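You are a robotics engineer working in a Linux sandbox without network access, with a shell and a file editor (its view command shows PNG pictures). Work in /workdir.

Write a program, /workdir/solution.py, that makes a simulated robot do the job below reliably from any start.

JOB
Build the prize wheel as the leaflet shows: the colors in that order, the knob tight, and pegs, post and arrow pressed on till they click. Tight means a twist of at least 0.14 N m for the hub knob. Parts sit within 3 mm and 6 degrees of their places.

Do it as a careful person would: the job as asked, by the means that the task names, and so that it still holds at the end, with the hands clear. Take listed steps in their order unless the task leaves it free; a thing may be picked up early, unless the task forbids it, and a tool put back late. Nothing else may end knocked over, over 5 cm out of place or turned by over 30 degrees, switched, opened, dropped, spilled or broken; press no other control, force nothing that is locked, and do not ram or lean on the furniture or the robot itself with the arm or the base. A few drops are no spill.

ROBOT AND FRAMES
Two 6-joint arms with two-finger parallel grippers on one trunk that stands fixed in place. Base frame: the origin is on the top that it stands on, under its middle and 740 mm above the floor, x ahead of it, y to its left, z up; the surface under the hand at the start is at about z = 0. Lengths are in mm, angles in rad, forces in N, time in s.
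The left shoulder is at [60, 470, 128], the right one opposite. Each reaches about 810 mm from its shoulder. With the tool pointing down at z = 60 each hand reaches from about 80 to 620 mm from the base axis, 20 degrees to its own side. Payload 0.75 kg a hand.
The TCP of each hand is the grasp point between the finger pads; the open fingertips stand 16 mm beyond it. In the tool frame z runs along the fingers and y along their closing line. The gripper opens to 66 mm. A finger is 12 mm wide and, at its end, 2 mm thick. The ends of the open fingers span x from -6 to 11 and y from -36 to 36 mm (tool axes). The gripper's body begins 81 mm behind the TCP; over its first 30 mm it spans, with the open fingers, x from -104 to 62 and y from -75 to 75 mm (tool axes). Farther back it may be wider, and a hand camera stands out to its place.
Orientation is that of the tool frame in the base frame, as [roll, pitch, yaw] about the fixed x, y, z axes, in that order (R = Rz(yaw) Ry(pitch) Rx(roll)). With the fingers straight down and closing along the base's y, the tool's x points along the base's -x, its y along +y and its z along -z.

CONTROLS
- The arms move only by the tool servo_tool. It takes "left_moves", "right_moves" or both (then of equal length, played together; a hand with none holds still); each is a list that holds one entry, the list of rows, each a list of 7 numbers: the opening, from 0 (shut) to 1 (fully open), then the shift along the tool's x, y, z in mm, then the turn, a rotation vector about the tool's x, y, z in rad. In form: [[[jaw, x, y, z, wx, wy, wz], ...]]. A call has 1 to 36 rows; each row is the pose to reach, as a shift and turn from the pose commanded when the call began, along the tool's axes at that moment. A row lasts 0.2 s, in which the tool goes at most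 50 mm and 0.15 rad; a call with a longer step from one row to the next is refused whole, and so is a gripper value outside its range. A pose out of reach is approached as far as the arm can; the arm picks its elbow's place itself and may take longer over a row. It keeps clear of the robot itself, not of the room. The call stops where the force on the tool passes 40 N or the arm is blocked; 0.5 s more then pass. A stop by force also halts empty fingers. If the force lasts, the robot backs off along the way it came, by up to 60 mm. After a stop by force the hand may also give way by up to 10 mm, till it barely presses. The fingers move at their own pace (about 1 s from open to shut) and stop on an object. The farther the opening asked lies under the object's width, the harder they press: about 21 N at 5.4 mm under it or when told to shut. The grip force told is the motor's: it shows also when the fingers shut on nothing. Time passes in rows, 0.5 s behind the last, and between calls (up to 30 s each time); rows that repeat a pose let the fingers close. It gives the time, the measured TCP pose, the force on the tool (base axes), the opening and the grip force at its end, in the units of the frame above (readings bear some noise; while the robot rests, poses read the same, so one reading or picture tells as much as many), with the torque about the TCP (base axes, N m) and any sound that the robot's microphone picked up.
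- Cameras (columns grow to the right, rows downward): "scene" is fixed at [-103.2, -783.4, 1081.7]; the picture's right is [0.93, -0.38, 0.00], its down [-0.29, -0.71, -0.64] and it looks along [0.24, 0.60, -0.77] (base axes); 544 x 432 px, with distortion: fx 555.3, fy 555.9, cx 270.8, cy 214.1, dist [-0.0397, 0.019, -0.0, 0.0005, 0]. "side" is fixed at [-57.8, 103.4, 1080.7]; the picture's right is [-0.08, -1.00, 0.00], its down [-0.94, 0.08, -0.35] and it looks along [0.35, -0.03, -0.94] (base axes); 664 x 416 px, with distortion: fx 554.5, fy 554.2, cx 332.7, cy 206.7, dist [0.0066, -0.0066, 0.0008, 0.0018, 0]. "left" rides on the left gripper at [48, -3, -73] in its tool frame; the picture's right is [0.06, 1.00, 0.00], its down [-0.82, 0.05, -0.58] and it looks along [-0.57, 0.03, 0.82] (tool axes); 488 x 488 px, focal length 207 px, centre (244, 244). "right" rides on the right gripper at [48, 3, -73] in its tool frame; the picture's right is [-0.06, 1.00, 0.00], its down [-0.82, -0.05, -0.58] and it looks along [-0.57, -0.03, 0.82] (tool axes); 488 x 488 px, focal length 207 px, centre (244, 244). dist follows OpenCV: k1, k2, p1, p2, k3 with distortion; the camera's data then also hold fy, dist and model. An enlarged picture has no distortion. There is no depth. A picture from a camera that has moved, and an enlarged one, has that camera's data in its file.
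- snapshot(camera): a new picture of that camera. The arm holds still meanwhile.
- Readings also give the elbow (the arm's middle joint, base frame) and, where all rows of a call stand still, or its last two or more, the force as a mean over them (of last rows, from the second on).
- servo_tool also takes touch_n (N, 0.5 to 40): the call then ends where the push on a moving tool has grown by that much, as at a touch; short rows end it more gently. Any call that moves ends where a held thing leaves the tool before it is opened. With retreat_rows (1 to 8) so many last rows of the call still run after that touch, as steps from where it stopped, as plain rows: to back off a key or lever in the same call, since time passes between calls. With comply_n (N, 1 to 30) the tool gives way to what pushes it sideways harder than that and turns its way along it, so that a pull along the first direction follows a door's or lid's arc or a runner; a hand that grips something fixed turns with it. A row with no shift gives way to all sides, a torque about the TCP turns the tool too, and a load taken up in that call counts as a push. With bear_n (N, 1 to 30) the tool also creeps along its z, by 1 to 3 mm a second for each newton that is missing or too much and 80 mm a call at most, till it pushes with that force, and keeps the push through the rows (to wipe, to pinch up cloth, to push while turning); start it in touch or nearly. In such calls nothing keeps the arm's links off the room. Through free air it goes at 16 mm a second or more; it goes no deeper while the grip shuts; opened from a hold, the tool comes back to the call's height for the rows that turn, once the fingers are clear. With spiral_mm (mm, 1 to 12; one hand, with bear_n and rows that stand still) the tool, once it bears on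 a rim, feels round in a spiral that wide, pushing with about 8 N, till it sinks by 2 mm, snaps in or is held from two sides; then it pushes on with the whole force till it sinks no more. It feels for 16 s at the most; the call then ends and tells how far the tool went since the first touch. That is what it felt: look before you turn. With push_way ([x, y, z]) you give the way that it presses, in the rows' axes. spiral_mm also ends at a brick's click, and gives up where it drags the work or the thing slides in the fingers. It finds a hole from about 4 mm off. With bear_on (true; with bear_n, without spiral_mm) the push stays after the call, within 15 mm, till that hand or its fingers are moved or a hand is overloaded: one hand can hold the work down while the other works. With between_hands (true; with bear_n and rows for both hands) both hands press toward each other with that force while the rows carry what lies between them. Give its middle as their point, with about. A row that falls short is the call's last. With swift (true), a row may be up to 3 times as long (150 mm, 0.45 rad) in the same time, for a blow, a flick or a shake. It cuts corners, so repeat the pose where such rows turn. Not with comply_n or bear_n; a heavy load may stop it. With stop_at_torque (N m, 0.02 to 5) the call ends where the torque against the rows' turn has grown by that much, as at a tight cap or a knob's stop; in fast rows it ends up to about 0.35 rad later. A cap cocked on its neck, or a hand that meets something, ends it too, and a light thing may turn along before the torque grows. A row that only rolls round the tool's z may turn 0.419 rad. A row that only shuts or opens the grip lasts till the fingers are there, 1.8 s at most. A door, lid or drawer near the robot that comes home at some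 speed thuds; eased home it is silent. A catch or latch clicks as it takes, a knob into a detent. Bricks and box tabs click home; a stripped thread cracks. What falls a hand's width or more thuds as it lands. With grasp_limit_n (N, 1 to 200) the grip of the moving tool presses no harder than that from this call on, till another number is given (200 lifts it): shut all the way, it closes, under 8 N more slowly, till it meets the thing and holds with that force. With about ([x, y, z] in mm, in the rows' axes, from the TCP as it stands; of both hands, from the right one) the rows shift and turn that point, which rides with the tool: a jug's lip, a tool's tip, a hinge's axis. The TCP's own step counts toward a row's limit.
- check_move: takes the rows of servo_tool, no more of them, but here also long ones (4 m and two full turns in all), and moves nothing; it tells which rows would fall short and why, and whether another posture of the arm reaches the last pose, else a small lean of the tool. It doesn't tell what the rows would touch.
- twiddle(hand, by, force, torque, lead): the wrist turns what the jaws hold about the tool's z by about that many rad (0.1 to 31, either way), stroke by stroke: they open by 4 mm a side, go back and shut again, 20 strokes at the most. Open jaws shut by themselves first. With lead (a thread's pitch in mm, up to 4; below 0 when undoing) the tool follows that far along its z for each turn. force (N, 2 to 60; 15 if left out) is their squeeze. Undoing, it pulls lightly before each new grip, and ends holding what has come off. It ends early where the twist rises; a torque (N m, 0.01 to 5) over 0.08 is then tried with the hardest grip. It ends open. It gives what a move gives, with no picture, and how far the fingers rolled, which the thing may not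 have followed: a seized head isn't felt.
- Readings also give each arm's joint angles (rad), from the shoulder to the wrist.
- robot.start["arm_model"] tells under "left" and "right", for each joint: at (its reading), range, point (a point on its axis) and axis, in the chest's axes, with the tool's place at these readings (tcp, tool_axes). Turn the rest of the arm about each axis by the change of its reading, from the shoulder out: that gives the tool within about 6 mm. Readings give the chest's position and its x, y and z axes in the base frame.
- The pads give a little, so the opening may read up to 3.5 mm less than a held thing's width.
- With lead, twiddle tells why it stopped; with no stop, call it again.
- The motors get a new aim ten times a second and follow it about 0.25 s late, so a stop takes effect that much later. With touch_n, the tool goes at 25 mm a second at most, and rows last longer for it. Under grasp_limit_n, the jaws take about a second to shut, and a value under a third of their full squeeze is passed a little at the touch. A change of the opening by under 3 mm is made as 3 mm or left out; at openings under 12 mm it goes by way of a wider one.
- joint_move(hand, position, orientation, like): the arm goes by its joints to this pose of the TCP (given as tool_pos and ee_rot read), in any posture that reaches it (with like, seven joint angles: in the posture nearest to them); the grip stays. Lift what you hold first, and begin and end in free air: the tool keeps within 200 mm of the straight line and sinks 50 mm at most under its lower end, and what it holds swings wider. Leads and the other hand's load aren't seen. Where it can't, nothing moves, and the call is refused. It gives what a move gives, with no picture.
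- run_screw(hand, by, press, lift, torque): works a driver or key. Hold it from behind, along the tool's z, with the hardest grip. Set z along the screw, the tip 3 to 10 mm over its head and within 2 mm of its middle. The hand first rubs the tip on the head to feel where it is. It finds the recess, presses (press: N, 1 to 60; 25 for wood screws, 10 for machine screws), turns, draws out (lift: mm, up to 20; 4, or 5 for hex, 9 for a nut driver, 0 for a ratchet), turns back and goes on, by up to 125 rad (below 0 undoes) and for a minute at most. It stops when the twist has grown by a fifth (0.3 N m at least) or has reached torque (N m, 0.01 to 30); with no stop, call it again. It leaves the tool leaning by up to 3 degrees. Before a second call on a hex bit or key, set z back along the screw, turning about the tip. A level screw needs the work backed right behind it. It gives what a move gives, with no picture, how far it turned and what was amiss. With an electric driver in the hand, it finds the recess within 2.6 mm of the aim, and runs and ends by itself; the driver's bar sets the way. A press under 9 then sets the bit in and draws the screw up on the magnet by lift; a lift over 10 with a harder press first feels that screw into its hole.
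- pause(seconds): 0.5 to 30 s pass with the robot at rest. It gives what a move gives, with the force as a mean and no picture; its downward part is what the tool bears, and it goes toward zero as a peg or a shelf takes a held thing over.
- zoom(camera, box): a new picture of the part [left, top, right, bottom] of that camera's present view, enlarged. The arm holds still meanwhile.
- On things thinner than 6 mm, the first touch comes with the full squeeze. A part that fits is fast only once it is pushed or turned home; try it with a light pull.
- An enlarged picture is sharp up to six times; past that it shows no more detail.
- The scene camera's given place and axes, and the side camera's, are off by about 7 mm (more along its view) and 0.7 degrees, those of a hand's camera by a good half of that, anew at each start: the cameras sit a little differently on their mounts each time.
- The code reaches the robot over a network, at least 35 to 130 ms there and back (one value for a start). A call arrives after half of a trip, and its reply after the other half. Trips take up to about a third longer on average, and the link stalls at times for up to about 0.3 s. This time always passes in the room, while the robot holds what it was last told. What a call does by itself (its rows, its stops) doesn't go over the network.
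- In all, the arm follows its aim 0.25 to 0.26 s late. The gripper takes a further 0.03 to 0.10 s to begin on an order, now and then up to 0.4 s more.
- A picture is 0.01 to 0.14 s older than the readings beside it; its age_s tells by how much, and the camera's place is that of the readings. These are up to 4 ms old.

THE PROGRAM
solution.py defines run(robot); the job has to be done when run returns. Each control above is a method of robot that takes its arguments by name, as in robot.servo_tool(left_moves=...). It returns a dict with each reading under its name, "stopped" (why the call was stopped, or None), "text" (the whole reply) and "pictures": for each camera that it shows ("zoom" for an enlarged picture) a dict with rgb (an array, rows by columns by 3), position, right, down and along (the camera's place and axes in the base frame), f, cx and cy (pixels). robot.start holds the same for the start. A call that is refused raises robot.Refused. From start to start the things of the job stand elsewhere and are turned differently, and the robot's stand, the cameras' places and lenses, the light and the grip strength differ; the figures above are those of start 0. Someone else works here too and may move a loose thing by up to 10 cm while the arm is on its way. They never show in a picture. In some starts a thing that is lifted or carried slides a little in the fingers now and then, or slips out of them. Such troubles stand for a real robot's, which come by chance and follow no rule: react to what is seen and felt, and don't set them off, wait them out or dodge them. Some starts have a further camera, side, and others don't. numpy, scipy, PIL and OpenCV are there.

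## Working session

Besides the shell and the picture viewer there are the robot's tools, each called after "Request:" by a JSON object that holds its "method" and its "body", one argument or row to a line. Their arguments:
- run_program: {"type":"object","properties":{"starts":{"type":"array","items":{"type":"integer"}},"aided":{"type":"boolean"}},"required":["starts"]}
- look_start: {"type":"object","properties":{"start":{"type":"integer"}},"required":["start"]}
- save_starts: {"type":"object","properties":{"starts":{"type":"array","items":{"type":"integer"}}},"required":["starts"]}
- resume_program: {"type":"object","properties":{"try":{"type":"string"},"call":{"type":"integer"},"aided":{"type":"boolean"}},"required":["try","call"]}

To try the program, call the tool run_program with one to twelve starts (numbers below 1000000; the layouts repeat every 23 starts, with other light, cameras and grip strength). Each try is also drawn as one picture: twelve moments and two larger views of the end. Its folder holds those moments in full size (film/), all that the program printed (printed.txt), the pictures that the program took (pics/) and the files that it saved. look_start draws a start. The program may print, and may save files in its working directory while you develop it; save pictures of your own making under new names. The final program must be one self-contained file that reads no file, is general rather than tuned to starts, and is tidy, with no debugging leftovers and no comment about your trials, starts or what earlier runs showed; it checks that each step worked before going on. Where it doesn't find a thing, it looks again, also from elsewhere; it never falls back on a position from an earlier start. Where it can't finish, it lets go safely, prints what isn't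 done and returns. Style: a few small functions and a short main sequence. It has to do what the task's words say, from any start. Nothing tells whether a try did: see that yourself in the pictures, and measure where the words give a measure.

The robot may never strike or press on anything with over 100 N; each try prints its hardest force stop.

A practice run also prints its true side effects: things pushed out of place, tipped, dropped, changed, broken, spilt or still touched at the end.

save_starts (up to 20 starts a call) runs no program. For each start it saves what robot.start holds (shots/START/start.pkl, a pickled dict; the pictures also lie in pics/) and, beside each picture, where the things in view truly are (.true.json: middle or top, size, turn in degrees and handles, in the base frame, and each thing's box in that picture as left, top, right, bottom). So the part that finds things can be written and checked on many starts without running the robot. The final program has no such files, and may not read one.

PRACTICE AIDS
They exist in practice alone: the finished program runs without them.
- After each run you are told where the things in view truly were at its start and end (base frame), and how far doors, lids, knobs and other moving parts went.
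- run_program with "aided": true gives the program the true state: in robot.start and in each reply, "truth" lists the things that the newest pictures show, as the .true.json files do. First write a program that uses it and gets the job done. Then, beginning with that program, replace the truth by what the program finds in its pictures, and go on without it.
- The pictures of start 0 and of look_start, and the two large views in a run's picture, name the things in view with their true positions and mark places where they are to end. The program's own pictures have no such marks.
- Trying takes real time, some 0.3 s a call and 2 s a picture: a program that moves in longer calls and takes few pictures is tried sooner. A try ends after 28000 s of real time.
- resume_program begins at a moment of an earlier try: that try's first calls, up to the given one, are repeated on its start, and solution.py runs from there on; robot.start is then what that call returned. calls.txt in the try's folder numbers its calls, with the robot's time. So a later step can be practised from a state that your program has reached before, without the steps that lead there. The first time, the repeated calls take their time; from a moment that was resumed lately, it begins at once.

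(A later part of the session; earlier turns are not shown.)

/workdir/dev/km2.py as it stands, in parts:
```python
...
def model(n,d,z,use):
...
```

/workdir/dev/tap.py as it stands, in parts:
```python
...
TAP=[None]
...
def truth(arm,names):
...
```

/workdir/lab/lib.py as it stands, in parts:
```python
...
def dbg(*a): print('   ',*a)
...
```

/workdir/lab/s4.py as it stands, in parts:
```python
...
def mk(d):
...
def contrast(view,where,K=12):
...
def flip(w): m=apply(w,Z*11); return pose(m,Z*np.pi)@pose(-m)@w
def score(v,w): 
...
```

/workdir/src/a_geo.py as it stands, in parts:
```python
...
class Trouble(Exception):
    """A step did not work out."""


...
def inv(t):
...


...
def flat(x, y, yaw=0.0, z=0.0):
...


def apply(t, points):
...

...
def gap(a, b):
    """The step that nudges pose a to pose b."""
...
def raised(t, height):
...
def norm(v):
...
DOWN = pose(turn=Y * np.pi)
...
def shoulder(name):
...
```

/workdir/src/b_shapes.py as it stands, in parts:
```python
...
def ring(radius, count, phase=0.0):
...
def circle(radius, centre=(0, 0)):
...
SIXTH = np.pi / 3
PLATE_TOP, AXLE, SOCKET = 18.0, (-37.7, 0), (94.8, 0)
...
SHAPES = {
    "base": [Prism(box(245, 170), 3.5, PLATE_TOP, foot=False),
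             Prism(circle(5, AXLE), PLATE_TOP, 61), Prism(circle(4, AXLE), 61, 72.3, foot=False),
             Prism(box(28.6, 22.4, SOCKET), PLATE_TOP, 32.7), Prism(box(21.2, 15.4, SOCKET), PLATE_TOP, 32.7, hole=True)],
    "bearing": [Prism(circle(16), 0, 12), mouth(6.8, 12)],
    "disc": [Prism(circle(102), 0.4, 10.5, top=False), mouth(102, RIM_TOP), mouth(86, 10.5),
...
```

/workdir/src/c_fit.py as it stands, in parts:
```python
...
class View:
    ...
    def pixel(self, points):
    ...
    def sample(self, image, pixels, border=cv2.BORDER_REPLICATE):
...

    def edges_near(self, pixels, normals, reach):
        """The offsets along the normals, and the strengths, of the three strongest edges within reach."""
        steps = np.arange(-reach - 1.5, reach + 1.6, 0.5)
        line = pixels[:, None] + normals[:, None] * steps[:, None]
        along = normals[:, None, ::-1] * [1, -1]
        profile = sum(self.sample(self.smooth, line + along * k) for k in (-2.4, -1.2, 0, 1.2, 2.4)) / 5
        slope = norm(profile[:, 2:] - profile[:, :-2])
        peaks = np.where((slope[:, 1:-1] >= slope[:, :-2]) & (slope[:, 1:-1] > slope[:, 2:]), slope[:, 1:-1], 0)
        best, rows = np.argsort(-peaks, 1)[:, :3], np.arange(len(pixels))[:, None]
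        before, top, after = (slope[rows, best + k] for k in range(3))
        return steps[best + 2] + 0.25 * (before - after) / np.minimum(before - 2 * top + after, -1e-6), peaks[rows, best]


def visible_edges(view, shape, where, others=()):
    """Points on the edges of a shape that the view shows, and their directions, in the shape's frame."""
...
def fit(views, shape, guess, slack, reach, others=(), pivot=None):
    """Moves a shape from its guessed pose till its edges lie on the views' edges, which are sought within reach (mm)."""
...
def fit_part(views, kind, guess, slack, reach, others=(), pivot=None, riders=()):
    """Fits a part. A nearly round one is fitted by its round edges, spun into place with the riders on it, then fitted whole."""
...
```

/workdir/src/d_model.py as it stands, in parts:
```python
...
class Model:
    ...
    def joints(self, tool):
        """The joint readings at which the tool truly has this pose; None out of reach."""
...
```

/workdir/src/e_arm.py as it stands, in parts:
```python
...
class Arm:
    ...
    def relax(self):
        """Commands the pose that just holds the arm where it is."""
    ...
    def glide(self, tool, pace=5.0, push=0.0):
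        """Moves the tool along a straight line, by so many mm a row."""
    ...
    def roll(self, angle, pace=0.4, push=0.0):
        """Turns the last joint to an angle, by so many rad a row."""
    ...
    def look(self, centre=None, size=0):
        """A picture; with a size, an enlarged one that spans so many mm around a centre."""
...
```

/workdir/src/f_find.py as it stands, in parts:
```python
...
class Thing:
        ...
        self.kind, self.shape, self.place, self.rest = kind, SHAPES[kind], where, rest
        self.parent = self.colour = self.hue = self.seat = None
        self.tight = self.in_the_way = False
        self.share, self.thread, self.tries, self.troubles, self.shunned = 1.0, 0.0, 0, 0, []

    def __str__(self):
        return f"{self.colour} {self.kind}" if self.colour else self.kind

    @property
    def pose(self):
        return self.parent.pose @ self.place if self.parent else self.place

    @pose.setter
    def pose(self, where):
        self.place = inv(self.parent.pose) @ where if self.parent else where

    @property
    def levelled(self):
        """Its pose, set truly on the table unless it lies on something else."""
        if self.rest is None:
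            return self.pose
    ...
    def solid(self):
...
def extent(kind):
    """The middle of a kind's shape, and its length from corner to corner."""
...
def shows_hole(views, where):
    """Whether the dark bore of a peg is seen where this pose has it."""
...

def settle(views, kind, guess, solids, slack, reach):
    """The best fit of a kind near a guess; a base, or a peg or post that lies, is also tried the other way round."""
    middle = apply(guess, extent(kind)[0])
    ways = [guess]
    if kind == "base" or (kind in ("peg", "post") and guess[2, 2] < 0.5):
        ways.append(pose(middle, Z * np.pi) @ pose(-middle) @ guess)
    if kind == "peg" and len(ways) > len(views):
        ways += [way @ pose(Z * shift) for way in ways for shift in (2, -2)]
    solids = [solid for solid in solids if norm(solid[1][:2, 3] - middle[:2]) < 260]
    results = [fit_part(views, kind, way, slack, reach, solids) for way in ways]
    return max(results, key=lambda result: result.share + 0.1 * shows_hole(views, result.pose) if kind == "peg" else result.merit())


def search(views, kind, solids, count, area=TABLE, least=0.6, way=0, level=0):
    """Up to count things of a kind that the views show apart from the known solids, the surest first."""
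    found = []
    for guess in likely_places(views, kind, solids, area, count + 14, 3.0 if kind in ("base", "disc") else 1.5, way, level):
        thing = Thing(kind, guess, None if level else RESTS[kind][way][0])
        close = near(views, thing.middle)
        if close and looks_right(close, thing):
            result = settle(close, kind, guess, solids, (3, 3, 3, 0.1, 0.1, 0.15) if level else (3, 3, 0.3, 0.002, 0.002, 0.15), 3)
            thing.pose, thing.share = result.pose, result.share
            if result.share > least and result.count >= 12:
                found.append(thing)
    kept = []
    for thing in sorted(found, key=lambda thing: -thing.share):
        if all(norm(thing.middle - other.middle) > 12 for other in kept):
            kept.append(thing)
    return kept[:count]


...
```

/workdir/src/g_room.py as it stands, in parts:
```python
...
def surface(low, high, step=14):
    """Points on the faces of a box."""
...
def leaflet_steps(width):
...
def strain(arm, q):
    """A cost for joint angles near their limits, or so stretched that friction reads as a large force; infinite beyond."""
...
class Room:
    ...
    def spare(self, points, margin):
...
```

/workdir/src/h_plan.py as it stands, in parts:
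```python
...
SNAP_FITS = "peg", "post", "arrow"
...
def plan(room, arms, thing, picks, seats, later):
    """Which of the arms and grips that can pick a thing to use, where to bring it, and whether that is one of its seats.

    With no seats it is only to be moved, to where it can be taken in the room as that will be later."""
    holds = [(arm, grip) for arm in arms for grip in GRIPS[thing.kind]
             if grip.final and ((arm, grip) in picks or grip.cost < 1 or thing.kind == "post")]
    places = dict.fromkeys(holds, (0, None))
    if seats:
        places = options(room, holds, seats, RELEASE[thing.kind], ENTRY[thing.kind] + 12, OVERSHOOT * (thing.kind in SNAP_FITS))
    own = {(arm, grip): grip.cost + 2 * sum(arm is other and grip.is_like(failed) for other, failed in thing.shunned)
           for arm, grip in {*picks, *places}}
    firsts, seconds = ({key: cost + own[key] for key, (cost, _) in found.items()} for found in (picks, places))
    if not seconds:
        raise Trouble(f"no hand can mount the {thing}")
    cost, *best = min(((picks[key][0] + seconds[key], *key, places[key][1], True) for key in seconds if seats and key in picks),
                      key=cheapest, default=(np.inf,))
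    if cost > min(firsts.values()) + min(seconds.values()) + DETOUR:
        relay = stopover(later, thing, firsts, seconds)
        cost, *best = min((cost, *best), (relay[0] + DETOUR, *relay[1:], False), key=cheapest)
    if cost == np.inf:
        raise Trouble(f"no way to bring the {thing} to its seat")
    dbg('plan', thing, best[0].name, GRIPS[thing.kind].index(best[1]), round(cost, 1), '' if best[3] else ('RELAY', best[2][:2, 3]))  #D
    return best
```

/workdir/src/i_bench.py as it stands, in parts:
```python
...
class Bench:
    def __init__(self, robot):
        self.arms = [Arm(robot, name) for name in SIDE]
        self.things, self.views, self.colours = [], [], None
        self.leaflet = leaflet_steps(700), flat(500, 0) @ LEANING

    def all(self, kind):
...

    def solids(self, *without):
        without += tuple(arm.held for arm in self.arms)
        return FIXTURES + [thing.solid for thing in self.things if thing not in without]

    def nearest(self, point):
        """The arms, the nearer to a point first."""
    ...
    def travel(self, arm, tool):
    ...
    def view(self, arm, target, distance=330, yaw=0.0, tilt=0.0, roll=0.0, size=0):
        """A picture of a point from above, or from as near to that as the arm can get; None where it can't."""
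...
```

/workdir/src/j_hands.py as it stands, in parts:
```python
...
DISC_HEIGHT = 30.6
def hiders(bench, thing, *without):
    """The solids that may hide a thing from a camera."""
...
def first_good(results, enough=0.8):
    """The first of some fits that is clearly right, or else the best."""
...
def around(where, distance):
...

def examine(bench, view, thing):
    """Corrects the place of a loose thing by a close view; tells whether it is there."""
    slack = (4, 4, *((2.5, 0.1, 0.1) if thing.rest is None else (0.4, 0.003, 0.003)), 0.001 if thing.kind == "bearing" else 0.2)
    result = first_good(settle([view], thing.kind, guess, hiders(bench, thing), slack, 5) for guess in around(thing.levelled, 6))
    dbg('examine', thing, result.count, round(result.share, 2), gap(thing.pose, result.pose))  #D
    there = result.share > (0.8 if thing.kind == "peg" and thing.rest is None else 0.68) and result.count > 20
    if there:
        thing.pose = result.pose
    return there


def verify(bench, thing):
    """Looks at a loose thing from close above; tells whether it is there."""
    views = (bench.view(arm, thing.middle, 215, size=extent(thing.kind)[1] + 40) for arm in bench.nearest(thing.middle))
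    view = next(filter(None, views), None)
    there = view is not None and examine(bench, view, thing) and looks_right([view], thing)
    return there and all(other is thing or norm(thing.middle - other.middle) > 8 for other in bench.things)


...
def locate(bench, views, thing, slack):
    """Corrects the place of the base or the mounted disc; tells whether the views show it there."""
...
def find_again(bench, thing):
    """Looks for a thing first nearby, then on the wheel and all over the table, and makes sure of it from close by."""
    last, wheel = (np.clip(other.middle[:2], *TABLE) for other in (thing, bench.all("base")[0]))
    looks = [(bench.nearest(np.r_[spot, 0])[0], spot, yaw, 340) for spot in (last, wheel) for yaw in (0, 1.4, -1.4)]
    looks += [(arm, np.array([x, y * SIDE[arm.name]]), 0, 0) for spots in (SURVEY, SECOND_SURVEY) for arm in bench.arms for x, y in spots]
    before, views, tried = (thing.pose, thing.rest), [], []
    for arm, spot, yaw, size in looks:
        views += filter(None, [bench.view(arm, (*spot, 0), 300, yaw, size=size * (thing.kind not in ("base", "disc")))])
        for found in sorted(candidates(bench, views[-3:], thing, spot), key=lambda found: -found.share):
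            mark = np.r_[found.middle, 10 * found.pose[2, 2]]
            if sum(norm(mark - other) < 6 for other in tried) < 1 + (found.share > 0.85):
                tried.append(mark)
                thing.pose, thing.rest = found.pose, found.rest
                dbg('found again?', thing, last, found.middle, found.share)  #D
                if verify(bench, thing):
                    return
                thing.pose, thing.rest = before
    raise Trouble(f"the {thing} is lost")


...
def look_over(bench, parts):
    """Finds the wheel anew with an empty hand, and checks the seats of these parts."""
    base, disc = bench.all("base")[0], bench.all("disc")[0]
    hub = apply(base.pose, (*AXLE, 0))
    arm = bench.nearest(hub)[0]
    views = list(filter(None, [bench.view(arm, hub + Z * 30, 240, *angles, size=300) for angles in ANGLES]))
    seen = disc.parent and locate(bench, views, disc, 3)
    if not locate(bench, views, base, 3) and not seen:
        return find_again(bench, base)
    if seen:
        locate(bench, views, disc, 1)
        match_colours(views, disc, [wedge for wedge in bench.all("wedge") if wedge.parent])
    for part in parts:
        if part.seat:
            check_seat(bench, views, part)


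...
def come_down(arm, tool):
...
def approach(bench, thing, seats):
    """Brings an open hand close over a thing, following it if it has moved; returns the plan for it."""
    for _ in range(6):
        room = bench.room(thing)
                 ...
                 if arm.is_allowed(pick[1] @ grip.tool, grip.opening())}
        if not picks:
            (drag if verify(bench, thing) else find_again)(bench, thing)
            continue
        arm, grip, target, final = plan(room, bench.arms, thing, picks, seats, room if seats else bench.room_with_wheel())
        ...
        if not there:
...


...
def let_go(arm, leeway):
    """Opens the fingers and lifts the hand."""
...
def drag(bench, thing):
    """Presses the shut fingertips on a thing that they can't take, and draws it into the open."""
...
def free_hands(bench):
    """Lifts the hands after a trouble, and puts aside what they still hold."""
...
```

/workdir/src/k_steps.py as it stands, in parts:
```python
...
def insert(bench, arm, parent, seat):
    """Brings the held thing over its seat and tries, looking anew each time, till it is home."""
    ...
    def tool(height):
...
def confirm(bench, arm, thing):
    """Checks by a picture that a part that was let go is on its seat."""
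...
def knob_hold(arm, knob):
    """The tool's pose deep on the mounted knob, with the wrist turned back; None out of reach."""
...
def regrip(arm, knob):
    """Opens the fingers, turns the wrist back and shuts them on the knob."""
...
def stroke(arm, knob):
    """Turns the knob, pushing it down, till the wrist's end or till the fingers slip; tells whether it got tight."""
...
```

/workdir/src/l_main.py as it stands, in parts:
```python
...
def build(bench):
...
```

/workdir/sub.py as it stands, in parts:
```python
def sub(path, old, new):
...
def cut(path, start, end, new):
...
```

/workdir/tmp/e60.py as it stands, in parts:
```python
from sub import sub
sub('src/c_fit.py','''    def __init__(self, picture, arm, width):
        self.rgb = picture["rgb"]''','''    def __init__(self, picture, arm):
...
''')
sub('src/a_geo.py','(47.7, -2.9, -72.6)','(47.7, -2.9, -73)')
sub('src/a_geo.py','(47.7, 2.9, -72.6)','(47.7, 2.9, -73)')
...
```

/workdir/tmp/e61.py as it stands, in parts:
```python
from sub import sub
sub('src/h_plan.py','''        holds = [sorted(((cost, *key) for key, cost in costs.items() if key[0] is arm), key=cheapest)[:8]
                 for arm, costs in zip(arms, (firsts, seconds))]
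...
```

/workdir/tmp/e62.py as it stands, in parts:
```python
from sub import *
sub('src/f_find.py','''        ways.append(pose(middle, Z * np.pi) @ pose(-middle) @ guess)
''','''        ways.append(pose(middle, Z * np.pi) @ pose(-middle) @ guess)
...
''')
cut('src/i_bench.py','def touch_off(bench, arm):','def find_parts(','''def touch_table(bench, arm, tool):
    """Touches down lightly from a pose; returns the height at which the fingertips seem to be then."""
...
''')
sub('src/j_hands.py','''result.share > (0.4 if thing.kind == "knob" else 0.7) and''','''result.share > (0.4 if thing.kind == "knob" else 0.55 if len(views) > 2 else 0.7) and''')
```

```bash
cd /workdir && cat src/k_steps.py src/l_main.py; cat lab/s4.py lab/lib.py
```

```text
# ---------------------------------------------------------------- putting a part on its seat

# how far to shift a part sideways, in turn, when it does not go in
MISSES = [(0, 0), (0, 0), *ring(1.2, 4), (0, 0), *ring(2.2, 5)]
# the hardest push on a part that clicks home; beyond it a peg would slide in the fingers
HARDEST = {"peg": 21, "post": 39, "arrow": 39}


def height_over(arm, seat):
    return apply(inv(seat), (arm.tool @ arm.carried)[:3, 3])[2]


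def press_home(arm, seat):
    """Pushes the held thing down from a hover, harder step by step till it clicks; False if it does not find its way in."""
    def is_on_top():
        return height_over(arm, seat) > ENTRY[kind] - 4.7 and not arm.clicked

    kind = arm.held.kind
    arm.dip(height_over(arm, seat) - ENTRY[kind] + 4)
    for push in range(3, HARDEST[kind] + 1, 3):
        arm.bear(push)
        dbg('  push', push, apply(inv(seat), (arm.tool @ arm.carried)[:3, 3]), arm.reply[arm.name + '_force'])  #D
        if push == 9 and is_on_top() and kind != "peg":
            arm.feel()
            dbg('  push 99', apply(inv(seat), (arm.tool @ arm.carried)[:3, 3]))  #D
        if push == 9 and is_on_top():
            return False
        if arm.clicked or height_over(arm, seat) < -3.5:
            break
    arm.bear(0)
    if not arm.clicked:
        raise Trouble(f"the {arm.held} does not click")
    return True


def slide_home(arm, seat):
    """Lowers the held thing from a hover; tells whether it went down to where it rests."""
    kind = arm.held.kind
    entry, rest = ENTRY[kind], THREAD if kind == "knob" else 0
    for depth in (5, 4, 3):
        arm.dip(depth)
        dbg('  dip', apply(inv(seat), (arm.tool @ arm.carried)[:3, 3]), arm.reply[arm.name + '_force'])  #D
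        if height_over(arm, seat) < entry - 2.5:
            break
    else:
        return False
    if entry - rest > 10:
        arm.glide(raised(seat, -2) @ inv(arm.carried), 3)
    if height_over(arm, seat) > rest + 0.5:
        arm.dip(3)
    dbg('  down', apply(inv(seat), (arm.tool @ arm.carried)[:3, 3]), arm.reply[arm.name + '_force'])  #D
    return height_over(arm, seat) < rest + 2.5


def insert(bench, arm, parent, seat):
    """Brings the held thing over its seat and tries, looking anew each time, till it is home."""
    thing, entry = arm.held, ENTRY[arm.held.kind]

    def tool(height):
        return raised(parent.pose @ seat, height) @ inv(arm.carried)

    def make_sure_of_hold():
        if not check_hold(arm) or bench.room().spare(apply(tool(0), np.r_[finger_points(arm.width), BODY]), 0) < -4:
            raise Trouble(f"the {thing} sits badly in the hand")

    for _ in range(6):
        bench.travel(arm, tool(entry))
        make_sure_of_hold()
        views = [look_past(arm, parent.middle, 330)]
        if not locate(bench, views, parent, 3) and thing.kind != "disc":
            raise Trouble(f"the {parent} is not where it was")
        come_down(arm, tool(entry + 12))
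        make_sure_of_hold()
        locate(bench, views + [look_past(arm, apply(parent.pose @ seat, Z * entry), 110)], parent, 1)
        arm.hover(pose((*MISSES[thing.tries % len(MISSES)], 0)) @ tool(entry), arm.carried[:3, 3], 0.45)
        if (press_home if thing.kind in SNAP_FITS else slide_home)(arm, parent.pose @ seat):
            return
        thing.tries += 1
        dbg('RETRY', thing)  #D
    raise Trouble(f"the {thing} does not go in")


def confirm(bench, arm, thing):
    """Checks by a picture that a part that was let go is on its seat."""
    parent, seat = thing.seat
    views = [arm.look(apply(parent.pose @ seat, extent(thing.kind)[0]), extent(thing.kind)[1] + 60)]
    thing.parent, thing.place = parent, raised(seat, thing.thread)
    locate(bench, views, parent, 1)
    if not check_seat(bench, views, thing):
        raise Trouble(f"the {thing} is not on its seat")


# ---------------------------------------------------------------- screwing the knob on

THREAD, PITCH, STROKE = 7.4, 1.25, 2.8
# the wrist's torque when the knob is tight, with a margin for the joint's friction
TIGHT = 0.31


def knob_hold(arm, knob):
    """The tool's pose deep on the mounted knob, with the wrist turned back; None out of reach."""
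    place = apply(knob.parent.pose @ knob.seat[1], Z * (max(knob.thread, 0) + 16))
    q = arm.model.joints(pose(place) @ DOWN)
    return None if strain(arm, q) == np.inf else arm.model.tool(np.r_[q[:5], -STROKE])


def regrip(arm, knob):
    """Opens the fingers, turns the wrist back and shuts them on the knob."""
    arm.follow([arm.command()] * 2)
    arm.grip(46)
    arm.roll(-STROKE)
    arm.hover(raised(knob_hold(arm, knob), -3.5), np.zeros(3), 0.8)
    arm.grip(0)


def stroke(arm, knob):
    """Turns the knob, pushing it down, till the wrist's end or till the fingers slip; tells whether it got tight."""
    slips = 0
    while arm.goal[5] < STROKE - 0.05 and slips < 3:
        if arm.width < 28:
            raise Trouble("the knob slipped out of the fingers")
        gently = min(0.03 + 0.3 * (arm.goal[5] + STROKE), 0.15)
        step = min(1.4 if knob.thread > 1.2 else gently, STROKE - arm.goal[5])
        arm.roll(arm.goal[5] + step, 0.3, push=7)
        knob.thread -= PITCH * step / (2 * np.pi)
        twist = -forward(arm.name, arm.q)[:3, 2] @ arm.reply[arm.name + "_moment"]
        dbg('  roll', knob.thread, twist, arm.width, arm.tool[:3, 3]) if twist > 0.12 or arm.goal[5] > STROKE - 0.05 else 0  #D
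        if twist > TIGHT:
            return True
        slips += twist > 0.17
    return False


def tighten(bench, knob):
    """Runs the knob down its thread, stroke by stroke, till it is tight and a look shows it down on the hub."""
    arms = [arm for arm in bench.arms if knob_hold(arm, knob) is not None]
    if not arms:
        raise Trouble("the knob is out of reach")
    arm = min(arms, key=lambda arm: strain(arm, arm.model.joints(knob_hold(arm, knob))))
    arm.jaw = 46
    bench.travel(arm, knob_hold(arm, knob))
    locate(bench, [arm.look(knob.middle, 330)], knob.parent, 3)
    come_down(arm, raised(knob_hold(arm, knob), 4))
    for _ in range(14):
        regrip(arm, knob)
        if stroke(arm, knob):
            break
    else:
        raise Trouble("the knob does not get tight")
    arm.relax()
    let_go(arm, 10)
    knob.thread = 0
    confirm(bench, arm, knob)
    knob.tight = knob.thread == 0


# ---------------------------------------------------------------- the job

ORDER = "bearing", "disc", "knob", "wedge", "peg", "post", "arrow"


def pocket(bench, wedge):
    """A wedge's place on the disc: its colour keeps the angle that the leaflet gives it."""
    mounted = next((other for other in bench.all("wedge") if other.parent), None)
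    turn = yaw_of(mounted.place) - bench.colours[mounted.colour] if mounted else -SIXTH * round(yaw_of(bench.all("disc")[0].place) / SIXTH)
    angle = bench.colours[wedge.colour] + turn
    return flat(0, 0, angle - wrap(angle - SIXTH / 2, SIXTH)) @ pose((WEDGE_RADIUS, 0, POCKET_FLOOR))


def seats_of(bench, thing):
    """What a part goes on, and the poses there in which it may be let go."""
    base, disc = bench.all("base")[0], bench.all("disc")[0]
    if thing.kind == "wedge":
        return disc, [pocket(bench, thing) @ pose((26.3, 0, 0.3), Y * 0.1) @ pose(-X * 25.5)]
    if thing.kind == "peg":
        free = [stud for stud in STUDS if all(norm(peg.place[:2, 3] - stud) > 5 for peg in bench.all("peg") if peg.parent)]
        return disc, [flat(*stud, yaw, RIM_TOP) for stud in free for yaw in TURNS[::1 + (len(free) > 2)]]
    if thing.kind == "knob":
        return disc, [flat(0, 0, yaw, 30.8) for yaw in TURNS]
    spot, yaws, height = {"bearing": (AXLE, TURNS, PLATE_TOP), "disc": (AXLE, TURNS[::4], DISC_HEIGHT),
                          "post": (SOCKET, (0, np.pi), PLATE_TOP), "arrow": (SOCKET, (np.pi,), 72.5)}[thing.kind]
    return base, [flat(*spot, yaw, height) for yaw in yaws]


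def mount(bench, thing):
    """Puts a part on its seat, or else where a hand can take it better."""
    parent, seats = (None, []) if thing.in_the_way else seats_of(bench, thing)
    arm, grip, target, final = approach(bench, thing, [parent.pose @ seat for seat in seats])
    thing.shunned.append((arm, grip))
    take(arm, thing, grip)
    if not final:
        set_down(bench, arm, target)
        thing.shunned.pop()
        return
    seat = inv(parent.pose) @ target
    thing.seat, thing.thread = (parent, pocket(bench, thing) if thing.kind == "wedge" else seat), THREAD * (thing.kind == "knob")
    try:
        insert(bench, arm, parent, seat)
    except Trouble:
        if not arm.clicked:
            raise
    if thing.kind in SNAP_FITS:
        arm.held, (thing.parent, thing.place) = None, thing.seat
    let_go(arm, RELEASE[thing.kind] - 1)
    if thing.kind not in SNAP_FITS:
        confirm(bench, arm, thing)


def mark_hemmed_parts(bench):
    """Marks the parts that lie so near the base that the wheel would get in the hand's way."""
    hub = apply(bench.all("base")[0].pose, (*AXLE, 0))
    for thing in bench.things:
        if thing.kind in ORDER[2:] and norm(thing.middle - hub) < 230:
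            gone = [other for other in bench.things if other.kind in ORDER[:ORDER.index(thing.kind) + 1]]
            now, later = (min((cost + grip.cost for (_, grip), (cost, _) in pick_options(room, bench.arms, thing).items()), default=np.inf)
                          for room in (bench.room(thing), bench.room_with_wheel(*gone)))
            thing.in_the_way = later > now + 3
            dbg('hemmed', thing, now, later) if later > now + 1 else 0  #D


def next_part(bench):
    """The part whose turn it is; None when all are on."""
    for thing in bench.things:
        if thing.in_the_way:
            return thing
    for kind in ORDER:
        for yaw in (0.4, -0.4, 1.2, None):
            if len(bench.all(kind)) == PARTS[kind] and (bench.colours or kind != "wedge"):
                break
            if yaw is None:
                raise Trouble(f"a {kind} was not found" if bench.colours else "the leaflet was not found")
            bench.views = survey(bench, SURVEY + SECOND_SURVEY, 240, yaw)
            find_parts(bench, True)
        waiting = [thing for thing in bench.all(kind) if not thing.parent or (kind == "knob" and not thing.tight)]
        if waiting:
            return min(waiting, key=lambda thing: thing.troubles)
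    return None


def recover(bench, thing, trouble):
    """Gets ready for another try at a part."""
    print(f"trouble with the {thing}: {trouble}")
    dbg('TROUBLE', trouble)  #D
    checkpoint(bench, 'trouble')  #D
    thing.troubles += 1
    thing.in_the_way &= thing.troubles < 3
    for _ in range(3):
        try:
            free_hands(bench)
            look_over(bench, [thing] * (thing.kind not in SNAP_FITS))
            if not thing.parent and not verify(bench, thing):
                find_again(bench, thing)
            return
        except Trouble as further:
            print("and then:", further)
            dbg('FURTHER', further)  #D
    raise trouble


def build(bench):
    for _ in range(80):
        thing = next_part(bench)
        if thing is None:
            look_over(bench, bench.all("wedge"))
            thing = next_part(bench)
        if thing is None or thing.troubles > 7:
            return
        try:
            (tighten if thing.parent else mount)(bench, thing)
            if thing.kind == "wedge" and all(wedge.parent for wedge in bench.all("wedge")):
                look_over(bench, bench.all("wedge"))
            checkpoint(bench, str(thing))  #D
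        except Trouble as trouble:
            recover(bench, thing, trouble)


def finish(bench):
    """Brings the hands clear and tells what is not done."""
    for arm in bench.arms:
        try:
            if arm.held:
                lower_and_let_go(bench, arm, arm.tool)
            bench.park(arm)
        except Trouble as trouble:
            print(trouble)
    for kind in ORDER:
        count = PARTS[kind] - sum(thing.parent is not None and (kind != "knob" or thing.tight) for thing in bench.all(kind))
        if count:
            print(f"not done: {count} x {kind}")


def run(robot):
    robot = Tap(robot)  #D
    bench = Bench(robot)
    try:
        get_to_know(bench)
        mark_hemmed_parts(bench)
        checkpoint(bench, 'known')  #D
        build(bench)
    except Trouble as trouble:
        print("giving up:", trouble)
    finish(bench)
from lib import *
import json
R=pickle.load(open('/workdir/tmp/pegviews.pkl','rb'))
def mk(d):
    v=View.__new__(View); v.rgb=d['rgb']; v.smooth=cv2.GaussianBlur(np.sqrt(v.rgb.astype(np.float32)+8)*20,(0,0),0.7); v.focal=d['f']; v.centre=d['c']; v.camera=d['camera']
    v.free=np.unpackbits(d['free'])[:488*488].reshape(488,488) if d['free'] is not None else np.ones((488,488),np.uint8); return v
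PTS=np.concatenate([p.points for p in SHAPES['peg']])
def contrast(view,where,K=12):
    hull=cv2.convexHull(view.pixel(apply(where,PTS)).astype(np.float32))[:,0]
    hull=np.r_[hull,hull[:1]]; run=np.r_[0,np.cumsum(norm(np.diff(hull,axis=0)))]
    t=np.linspace(0,run[-1],120,endpoint=False); p=np.c_[np.interp(t,run,hull[:,0]),np.interp(t,run,hull[:,1])]
    n=(np.roll(p,1,0)-np.roll(p,-1,0))[:,::-1]*[1,-1]; n*=1.5/norm(n)[:,None]
    s=norm(view.sample(view.smooth,(p+n)[None])-view.sample(view.smooth,(p-n)[None]))[0]
    return (s/(s+K)).mean()
def flip(w): m=apply(w,Z*11); return pose(m,Z*np.pi)@pose(-m)@w
def score(v,w): 
    c=[contrast(v,w@pose(Z*s)) for s in np.arange(-3,3.1,0.2)]; return max(c),np.argmax(c)*0.2-3
if __name__=='__main__':
    # the dim views of 045_start22
    for n in (885,890,899,892,901,950,955,959):
        f='/workdir/runs/045_start22/pics/%d_zoom'%n
    out=[]
    for d in R:
        v=mk(d); a,sa=score(v,d['pose']); b,sb=score(v,flip(d['pose'])); out.append((a-b,a,sa,d))
    m=np.array([o[0] for o in out]); print(np.percentile(abs(m),[0,1,2,5,10,25,50,75]),(m<0).sum())
    out.sort(key=lambda o:o[0]); ims=[]
    for mg,a,sa,d in out[:24]:
        v=mk(d); im=draw(v,[(SHAPES['peg'],d['pose'])],2,crop=20); im=cv2.resize(im,(240,240)); cv2.putText(im,'%s %d %.3f'%(d['run'][1:3]+d['run'][9:],d['call'],mg),(2,14),0,0.5,(255,0,0),2); ims.append(im)
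    montage(ims,'/workdir/tmp/a.png',6,240)
"""offline helpers: loads src as one namespace"""
import sys, glob, pickle, os
sys.path.insert(0,'/workdir')
for _f in sorted(glob.glob('/workdir/src/*.py')):
    exec(compile(open(_f).read(),_f,'exec'),globals())
from mont import montage
_V=View
class View(_V):
    def __init__(s,picture,arm,width=None):
        if width is None: return _V.__init__(s,picture,arm)
        import types
        axes=np.array([picture["right"],picture["down"],picture["along"]]).T; cam=pose(picture["position"],Rotation.from_matrix(axes).as_rotvec())
        _V.__init__(s,picture,types.SimpleNamespace(name=arm,width=width,q=backward(arm,cam@inv(CAMERA[arm])),model=Model(arm))); s.camera=cam; s.free[:]=1
np.set_printoptions(precision=3, suppress=True, linewidth=200)
def draw(view, items, scale=2, crop=None, col=(0,0,255)):
    im=cv2.resize(np.ascontiguousarray(view.rgb[...,::-1]),None,fx=scale,fy=scale,interpolation=cv2.INTER_CUBIC)
    P=[]
    for shape,where,*o in items:
        p,_=visible_edges(view,shape,where,*o)
        if not len(p): continue
        px=view.pixel(apply(where,p))*scale; P.append(px)
        for u in px: cv2.circle(im,tuple(np.int32((u-0.5)*16)),14,col,-1,cv2.LINE_AA,4)
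    if crop and P:
        P=np.concatenate(P); c=(P.min(0)+P.max(0))/2; h=(P.max(0)-P.min(0)).max()/2+crop
        im=cv2.getRectSubPix(im,(int(2*h),int(2*h)),tuple(c))
    return im
def runlog(run):
    return pickle.load(open(glob.glob('/workdir/runs/%s*/log.pkl'%run)[0],'rb'))
def views_of(log):
    out=[]; last=log[0][2]
    for k,(m,a,r) in enumerate(log):
        if m in('snapshot','zoom'):
            n=a['camera']; v=View(r['pictures']['zoom' if m=='zoom' else n],n,last[n+'_gripper_width']); v.call=k; v.zoom=m=='zoom'; v.truth=r.get('truth')
            out.append(v)
        elif 'left_tool_pos' in r: last=r
    return out
def bgr(v): return np.ascontiguousarray(v.rgb[...,::-1])
def dbg(*a): print('   ',*a)
def stream(path):
    with open(path,'rb') as f:
        while True:
            try: yield pickle.load(f)
            except EOFError: return
def rundir(run): return sorted(glob.glob('/workdir/runs/%s*'%run))[0]
def newlog(run): return {c:(m,a,r) for c,m,a,r in stream(rundir(run)+'/log.pks')}
def pic(r): return r['pictures'].get('zoom') or list(r['pictures'].values())[0]
def fitviews(run,calls=None,kind=None):
    log=newlog(run)
    for d in stream(rundir(run)+'/fits.pks'):
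        if (calls is None or d['call'] in calls) and kind in (None,d['kind']) and log[d['call']][0] in('zoom','snapshot'):
            m,a,r=log[d['call']]; v=View(pic(r),a['camera'],d['width']); v.camera=d['camera']; v.free=np.unpackbits(d['free'])[:v.free.size].reshape(v.free.shape)
            d['others']=[(SHAPES[k],w) for k,w in d['others'] if k]; yield v,d
def ck(run,call=None):
    fs=sorted(glob.glob(rundir(run)+'/ck_*.pkl'),key=lambda f:int(f.split('_')[-1][:-4]))
    return pickle.load(open(fs[0] if call is None else rundir(run)+'/ck_%d.pkl'%call,'rb'))
def models_of(run):
    M={}
    for a in ck(run)['arms']: M[a['name']]=Model(a['name']); M[a['name']].errors=a['errors']; M[a['name']].longer=a.get('longer',1.5)
    return M
def qread(n,r): return backward(n,pose(r[n+'_tool_pos'],Rotation.from_euler('xyz',r[n+'_ee_rot']).as_rotvec()))
def offline(run,call):
    st=ck(run,call); b=Bench.__new__(Bench); b.colours,b.leaflet,b.views=st['colours'],(leaflet_steps(424),st['leaflet']),[]
    b.things=[Thing(t['kind'],t['place']) for t in st['things']]; b.arms=[]
    for t,d in zip(b.things,st['things']): vars(t).update(d); t.parent=None if d['parent'] is None else b.things[d['parent']]; t.seat=t.seat and (b.things[t.seat[0]],t.seat[1])
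    for d in st['arms']:
        a=Arm.__new__(Arm); vars(a).update(d); a.model=Model(a.name); a.model.errors=d['errors']; a.model.longer=d.get('longer',1.5); a.held=None if d['held'] is None else b.things[d['held']]; b.arms.append(a)
    return b
```

```bash
cd /workdir && cat dev/tap.py dev/go.py resume.sh sub.py; ls runs | tail -24; ls runs/046_start22 | head -50; cat lab/knobs.py
```

```text
# ======== DEV HARNESS (not part of the final program)
import pickle, time, sys, base64, traceback
np.set_printoptions(precision=2, suppress=True, linewidth=200)
TAP=[None]
def dbg(*a):
    with open('dbg.txt','a') as f: print('%4d'%(TAP[0].calls if TAP[0] else 0),*[round(float(x),2) if isinstance(x,(float,np.floating)) else x for x in a],file=f)
class Tap:
    def __init__(s, robot, calls=0):
        s.robot, s.start, s.Refused, s.calls = robot, robot.start, robot.Refused, calls; TAP[0]=s
        s.f=open('log.pks','wb'); pickle.dump((calls,'start',{},robot.start),s.f)
    def __getattr__(s, k):
        if k.startswith('__'): raise AttributeError(k)
        def f(**a):
            s.calls+=1; r = getattr(s.robot, k)(**a); pickle.dump((s.calls,k,a,r if k in('zoom','snapshot') else {**r,'pictures':{}}),s.f); s.f.flush()
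            extra=[l for l in r['text'].split('\n') if not l.startswith(('left','right','chest','clock','taken clock','stops so far','every row'))] if k not in('zoom','snapshot') else []
            if extra: dbg('TEXT',k,' / '.join(extra)[:300])
            return r
        return f
_fit=fit
def fit(views,shape,guess,slack,reach,others=(),pivot=None):
    r=_fit(views,shape,guess,slack,reach,others,pivot)
    if len(views)==1 and views[0].focal>208 and TAP[0]:
        kind=lambda sh:next((k for k in SHAPES if SHAPES[k] is sh),None); v=views[0]
        if kind(shape) is None: return r
        with open('fits.pks','ab') as f: pickle.dump(dict(call=TAP[0].calls,kind=kind(shape),guess=guess,slack=slack,reach=reach,others=[(kind(s),w) for s,w in others],pivot=pivot,pose=r.pose,camera=v.camera,free=np.packbits(v.free),width=v.width),f)
    return r
def checkpoint(b,tag):
    ix=lambda t: None if t is None else b.things.index(t)
    st=dict(calls=TAP[0].calls,colours=b.colours,leaflet=b.leaflet[1],things=[{**{k:v for k,v in vars(t).items() if k not in('shape','shunned')},'parent':ix(t.parent),'seat':t.seat and (ix(t.seat[0]),t.seat[1])} for t in b.things],
        arms=[{**{k:v for k,v in vars(a).items() if k not in('robot','model','reply','hold')},'hold':a.held and GRIPS[a.held.kind].index(a.hold),'held':ix(a.held),'errors':a.model.errors,'longer':a.model.longer} for a in b.arms])
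    pickle.dump(st,open('ck_%d.pkl'%TAP[0].calls,'wb')); dbg('CHECKPOINT',tag,'cpu %.0f'%time.process_time())
def restore(robot,blob):
    st=pickle.loads(base64.b64decode(blob)); robot=Tap(robot,st['calls']); b=Bench.__new__(Bench)
    b.colours,b.leaflet,b.views=st['colours'],(leaflet_steps(424),st['leaflet']),[]
    b.things=[Thing(t['kind'],t['place']) for t in st['things']]; b.arms=[]
    for t,d in zip(b.things,st['things']): vars(t).update(d); t.parent=None if d['parent'] is None else b.things[d['parent']]; t.seat=t.seat and (b.things[t.seat[0]],t.seat[1])
    for t in b.things:
        if t.parent and not t.seat: t.seat=t.parent,t.place; t.tight=True; t.thread=0
    for d in st['arms']:
        a=Arm.__new__(Arm); vars(a).update(d); a.robot=robot; a.model=Model(a.name); a.model.errors=d['errors']; a.model.longer=d.get('longer',1.5); a.held=None if d['held'] is None else b.things[d['held']]; a.hold=a.held and GRIPS[a.held.kind][d.get('hold') or 0]; a.reply=robot.start; a.clicked=False; a.grasp=d.get('grasp',a.carried); b.arms.append(a)
    return b
def truth(arm,names):
    r=arm.reply; T=r['truth']; T=T['things'] if isinstance(T,dict) else T
    return [(t['name'],t['centre'],t['yaw'],t['tilt']) for t in T if any(n in t['name'] for n in names)]
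def go(bench):
    try: build(bench)
    except Trouble as trouble: print("not finished:", trouble)
    finish(bench)
#!/bin/sh
# usage: resume.sh run_dir call dev_file : builds solution.py that restores the checkpoint (dev_file defines go(bench))
python3 - "$@" <<'PY'
import sys,base64,glob
d=sorted(glob.glob('/workdir/runs/%s*'%sys.argv[1]))[0]
open('/workdir/tmp/res.py','w').write('BLOB=%r\ndef run(robot):\n    go(restore(robot,BLOB))\n'%base64.b64encode(open('%s/ck_%s.pkl'%(d,sys.argv[2]),'rb').read()))
print(d.split('/')[-1])
PY
./build.sh dev/tap.py $3 tmp/res.py
def sub(path, old, new):
    s=open(path).read(); assert s.count(old)==1,(path,old,s.count(old)); open(path,'w').write(s.replace(old,new))
def cut(path, start, end, new):
    s=open(path).read(); a=s.index(start); b=s.index(end,a+1) if end else len(s); open(path,'w').write(s[:a]+new+s[b:])
044_start93
044_start97
045_start12
045_start13
045_start14
045_start15
045_start16
045_start17
045_start18
045_start19
045_start20
045_start21
045_start22
046_start17
046_start18
046_start19
046_start20
046_start22
046_start35
046_start36
046_start37
046_start38
046_start39
046_start44
calls.txt
ck_102.pkl
ck_1126.pkl
ck_1151.pkl
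ck_1176.pkl
ck_1201.pkl
ck_1226.pkl
ck_1344.pkl
ck_153.pkl
ck_182.pkl
ck_214.pkl
ck_334.pkl
ck_355.pkl
ck_391.pkl
ck_418.pkl
ck_443.pkl
ck_462.pkl
ck_498.pkl
ck_529.pkl
ck_690.pkl
ck_725.pkl
ck_762.pkl
ck_796.pkl
ck_808.pkl
ck_89.pkl
ck_922.pkl
ck_949.pkl
ck_953.pkl
dbg.txt
film
film.png
fits.pks
log.pks
pics
printed.txt
solution.py
from lib import *
import re
for d in sorted(glob.glob('/workdir/runs/%s_*'%sys.argv[1])):
    run=d.split('/')[-1]; log=newlog(run)
    rolls=[(int(l.split()[0]),float(l.split()[2]),float(l.split()[3])) for l in open(d+'/dbg.txt') if re.match(r'\s*\d+\s+roll ',l)]
    def ky(c):
        T=log[c][2].get('truth') or []; T=T['things'] if isinstance(T,dict) else T
        return next((t['yaw'] for t in T if 'knob' in t['name']),None)
    last=rolls[-1][0]; rows=[]
    for c in range(last-5,last+2):
        m,a,r=log[c]
        if m in('servo_tool','joint_move'):
            n=a.get('hand') or [k for k in a if k.endswith('_moves')][0][:-6]; q=qread(n,r)
            rows.append('%.0f/%s/%.2f'%(np.degrees(q[5]),ky(c),-forward(n,q)[:3,2]@r[n+'_moment']))
    ys=[ky(c) for c in sorted(log) if c>last and ky(c) is not None]
    print(run[-2:],' '.join(rows),'| later',min(ys),max(ys))
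```

```bash
cd /workdir && cat > tmp/e65.py <<'EOF'
from sub import *
# --- which way round a peg lies
sub('src/c_fit.py','''    def edges_near(self''','''    def contrast(self, points):
        """How well the outline of a convex thing stands out, from 0 to 1."""
        hull = cv2.convexHull(self.pixel(points).astype(np.float32))[:, 0]
        hull = np.r_[hull, hull[:1]]
        run = np.r_[0, np.cumsum(norm(np.diff(hull, axis=0)))]
        pixels = np.stack([np.interp(np.arange(120)[None] * run[-1] / 120, run, axis) for axis in hull.T], -1)
        across = (np.roll(pixels, 1, 1) - np.roll(pixels, -1, 1))[..., ::-1] * [1, -1]
        across *= 1.5 / (norm(across)[..., None] + 1e-9)
        slopes = norm(self.sample(self.smooth, pixels + across) - self.sample(self.smooth, pixels - across))
        return (slopes / (slopes + 12)).mean()

    def edges_near(self''')
cut('src/f_find.py','def settle(','def search(','''def turned_round(kind, where):
    middle = apply(where, extent(kind)[0])
    return pose(middle, Z * np.pi) @ pose(-middle) @ where


def right_way_round(view, where, before):
    """A lying peg's pose with its round end where the outline and the bore show it; in doubt, where it was before."""
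    def merit(way):
        return view.contrast(apply(way, points)) + 0.03 * shows_hole([view], way) + 0.005 * way[:3, 2] @ before[:3, 2]

    points = np.concatenate([prism.points for prism in SHAPES["peg"]])
    return max((way @ pose(Z * shift) for way in (where, turned_round("peg", where)) for shift in np.arange(-3, 3.1, 0.2)), key=merit)


def settle(views, kind, guess, solids, slack, reach):
    """The best fit of a kind near a guess; a base, or a peg or post that lies, is also tried the other way round."""
    ways = [guess] + [turned_round(kind, guess)] * int(kind == "base" or (kind in ("peg", "post") and guess[2, 2] < 0.5))
    solids = [solid for solid in solids if norm(solid[1][:2, 3] - guess[:2, 3]) < 260]
    results = [fit_part(views, kind, way, slack, reach, solids) for way in ways]
    return max(results, key=lambda result: result.share + 0.1 * shows_hole(views, result.pose) if kind == "peg" else result.merit())


''')
cut('src/j_hands.py','def examine(','def verify(','''def examine(bench, view, thing):
    """Corrects the place of a loose thing by a close view; tells whether it is there."""
    slack = (4, 4, *((2.5, 0.1, 0.1) if thing.rest is None else (0.4, 0.003, 0.003)), 0.001 if thing.kind == "bearing" else 0.2)
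    result = first_good(settle([view], thing.kind, guess, hiders(bench, thing), slack, 5) for guess in around(thing.levelled, 6))
    least, enough = 20, 0.68
    if thing.kind == "peg":
        if result.pose[2, 2] < 0.5:
            result = fit([view], thing.shape, right_way_round(view, result.pose, thing.pose), slack, 1, hiders(bench, thing))
        least, enough = max(least, 0.6 * len(visible_edges(view, thing.shape, result.pose)[0])), 0.8 if thing.rest is None else enough
    dbg('examine', thing, result.count, round(result.share, 2), gap(thing.pose, result.pose))  #D
    there = result.share > enough and result.count > least
    if there:
        thing.pose = result.pose
    return there


''')
# --- sliding the wheel
sub('src/a_geo.py','''    """A step did not work out."""
''','''    """A step did not work out. With a way, it would help to slide the wheel along it."""

    def __init__(self, text, way=None):
        super().__init__(text)
        self.way = way
''')
sub('src/h_plan.py','''        raise Trouble(f"no hand can mount the {thing}")''','''        raise Trouble(f"no hand can mount the {thing}", min((shoulder(arm.name) - seats[0][:3, 3] for arm in arms), key=norm))''')
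sub('src/i_bench.py','''        self.things, self.views, self.colours = [], [], None
''','''        self.things, self.views, self.colours, self.slid = [], [], None, np.zeros(3)
''')
sub('src/i_bench.py','''    def solids(self, *without):''','''    @property
    def hub(self):
        return apply(self.all("base")[0].pose, (*AXLE, 0))

    def solids(self, *without):''')
sub('src/j_hands.py','''    hub = apply(base.pose, (*AXLE, 0))
    arm = bench.nearest(hub)[0]
    views = list(filter(None, [bench.view(arm, hub + Z * 30,''','''    arm = bench.nearest(bench.hub)[0]
    views = list(filter(None, [bench.view(arm, bench.hub + Z * 30,''')
sub('src/l_main.py','''    hub = apply(bench.all("base")[0].pose, (*AXLE, 0))
''','')
sub('src/l_main.py','thing.middle - hub)','thing.middle - bench.hub)')
sub('src/j_hands.py','''    raise Trouble(f"the {thing} is lost")''','''    raise Trouble(f"the {thing} is lost", apply(flat(0, 0, 2 * SIXTH), bench.slid) if bench.slid.any() else bench.hub - thing.middle)''')
sub('src/j_hands.py','''            (drag if verify(bench, thing) else find_again)(bench, thing)
            continue''','''            if not verify(bench, thing):
                find_again(bench, thing)
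            elif thing.rest is None or norm(bench.hub - thing.middle) > 150 or not slide_wheel(bench, bench.hub - thing.middle):
                drag(bench, thing)
            continue''')
cut('src/k_steps.py','def tighten(',None,'''def reach_for_knob(bench, knob):
    """Brings the open hand that is best placed for it down to the mounted knob; returns its arm."""
    arms = [arm for arm in bench.arms if knob_hold(arm, knob) is not None]
    if not arms:
        raise Trouble("the knob is out of reach")
    arm = min(arms, key=lambda arm: strain(arm, arm.model.joints(knob_hold(arm, knob))))
    arm.jaw = 46
    bench.travel(arm, knob_hold(arm, knob))
    locate(bench, [arm.look(knob.middle, 330)], knob.parent, 3)
    come_down(arm, raised(knob_hold(arm, knob), 4))
    return arm


def tighten(bench, knob):
    """Runs the knob down its thread, stroke by stroke, till it is tight and a look shows it down on the hub."""
    arm = reach_for_knob(bench, knob)
    for _ in range(14):
        regrip(arm, knob)
        if stroke(arm, knob):
            break
    else:
        raise Trouble("the knob does not get tight")
    arm.relax()
    let_go(arm, 10)
    knob.thread = 0
    confirm(bench, arm, knob)
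    knob.tight = knob.thread == 0


def free_shifts(bench):
    """The shifts that the wheel has room for, to places 4 cm from where it first stood."""
    base = bench.all("base")[0]
    plate = surface((-122, -85, 1), (122, 85, 1), 5)
    room = bench.room(*(thing for thing in bench.things if thing.parent or (abs(apply(inv(base.pose), thing.middle)) < plate[-1])[:2].all()))
    outline = apply(base.pose, np.r_[plate, np.insert(circle(102, AXLE), 2, DISC_HEIGHT, 1)])
    shifts = np.insert(ring(40, 24), 2, 0, 1) - bench.slid
    return [shift for shift in shifts if all(room.spare(outline + shift * share, 3) > 0 for share in np.linspace(0.2, 1, 6))
            and any(strain(arm, arm.model.joints(pose(bench.hub + shift + Z * 77) @ DOWN @ flat(0, 0, yaw))) < 3 for arm in bench.arms for yaw in (0,))]


def slide_wheel(bench, way):
    """Slides the wheel by its knob along a way as far as there is room; False where there is none or the knob is not tight."""
    base, knob = bench.all("base")[0], bench.all("knob")[0]
    way = way * (1, 1, 0) / norm(way[:2])
    shift = max(free_shifts(bench), key=lambda shift: shift @ way, default=0 * way)
    if not knob.tight or shift @ way < 10:
        return False
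    arm = reach_for_knob(bench, knob)
    regrip(arm, knob)
    start = arm.tool[:3, 3]
    dbg('slide', arm.name, shift, truth(arm, ['base', 'knob']))  #D
    for _ in range(4):
        rest = (start + shift - arm.tool[:3, 3]) * (1, 1, 0)
        if norm(rest) > 4:
            arm.glide(pose(rest) @ arm.model.tool(arm.goal), 3)
        dbg('  slid', arm.tool[:3, 3] - start, arm.model.tool(arm.goal)[:3, 3] - start, arm.reply[arm.name + '_force'], arm.reply[arm.name + '_moment'], truth(arm, ['base', 'knob']))  #D
    arm.relax()
    shift = (arm.tool[:3, 3] - start) * (1, 1, 0)
    base.pose, bench.slid = pose(shift) @ base.pose, bench.slid + shift
    let_go(arm, 10)
    look_over(bench, [])
    return True
''')
cut('src/l_main.py','    for _ in range(3):\n        try:','def build(','''    for _ in range(5):
        try:
            free_hands(bench)
            look_over(bench, [thing] * (thing.kind not in SNAP_FITS))
            if trouble.way is not None:
                slide_wheel(bench, trouble.way)
            if not thing.parent and not verify(bench, thing):
                find_again(bench, thing)
            return
        except Trouble as further:
            print("and then:", further)
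            dbg('FURTHER', further)  #D
            trouble = further
    raise trouble


''')
sub('dev/tap.py','''(leaflet_steps(424),st['leaflet']),[]
''','''(leaflet_steps(424),st['leaflet']),[]; b.slid=st.get('slid',np.zeros(3))
''')
sub('dev/tap.py',"st=dict(calls=TAP[0].calls,","st=dict(calls=TAP[0].calls,slid=b.slid,")
sub('dev/tap.py',"T=r['truth']; T=","T=r.get('truth') or []; T=")
sub('lab/lib.py',"(leaflet_steps(424),st['leaflet']),[]\n","(leaflet_steps(424),st['leaflet']),[]; b.slid=st.get('slid',np.zeros(3))\n")
EOF
PYTHONPATH=. python3 tmp/e65.py && cd lab && cat > s5.py <<'EOF'
from s4 import *
bad=[];ch=0
import time; t=time.time()
for d in R:
    v=mk(d); w=d['pose']
    if w[2,2]>0.5: continue
    a=right_way_round(v,w,w); b=right_way_round(v,w,flip(w))
    sa,sb=a[:3,2]@w[:3,2]>0,b[:3,2]@w[:3,2]>0
    if not(sa and sb): print(d['run'],d['call'],sa,sb,round(score(v,w)[0]-score(v,flip(w))[0],3),shows_hole([v],w),shows_hole([v],flip(w)))
print(time.time()-t,len(R))
EOF
python3 s5.py
```

```text
042_start49 714 True False 0.009 False False
042_start49 745 True False 0.008 False False
043_start70 112 False False -0.054 False False
043_start70 774 False False -0.063 False False
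043_start74 952 False False -0.094 False False
043_start74 958 False False -0.094 False False
043_start74 964 False False -0.095 False False
043_start78 846 True False 0.009 False False
23.39435863494873 638
```

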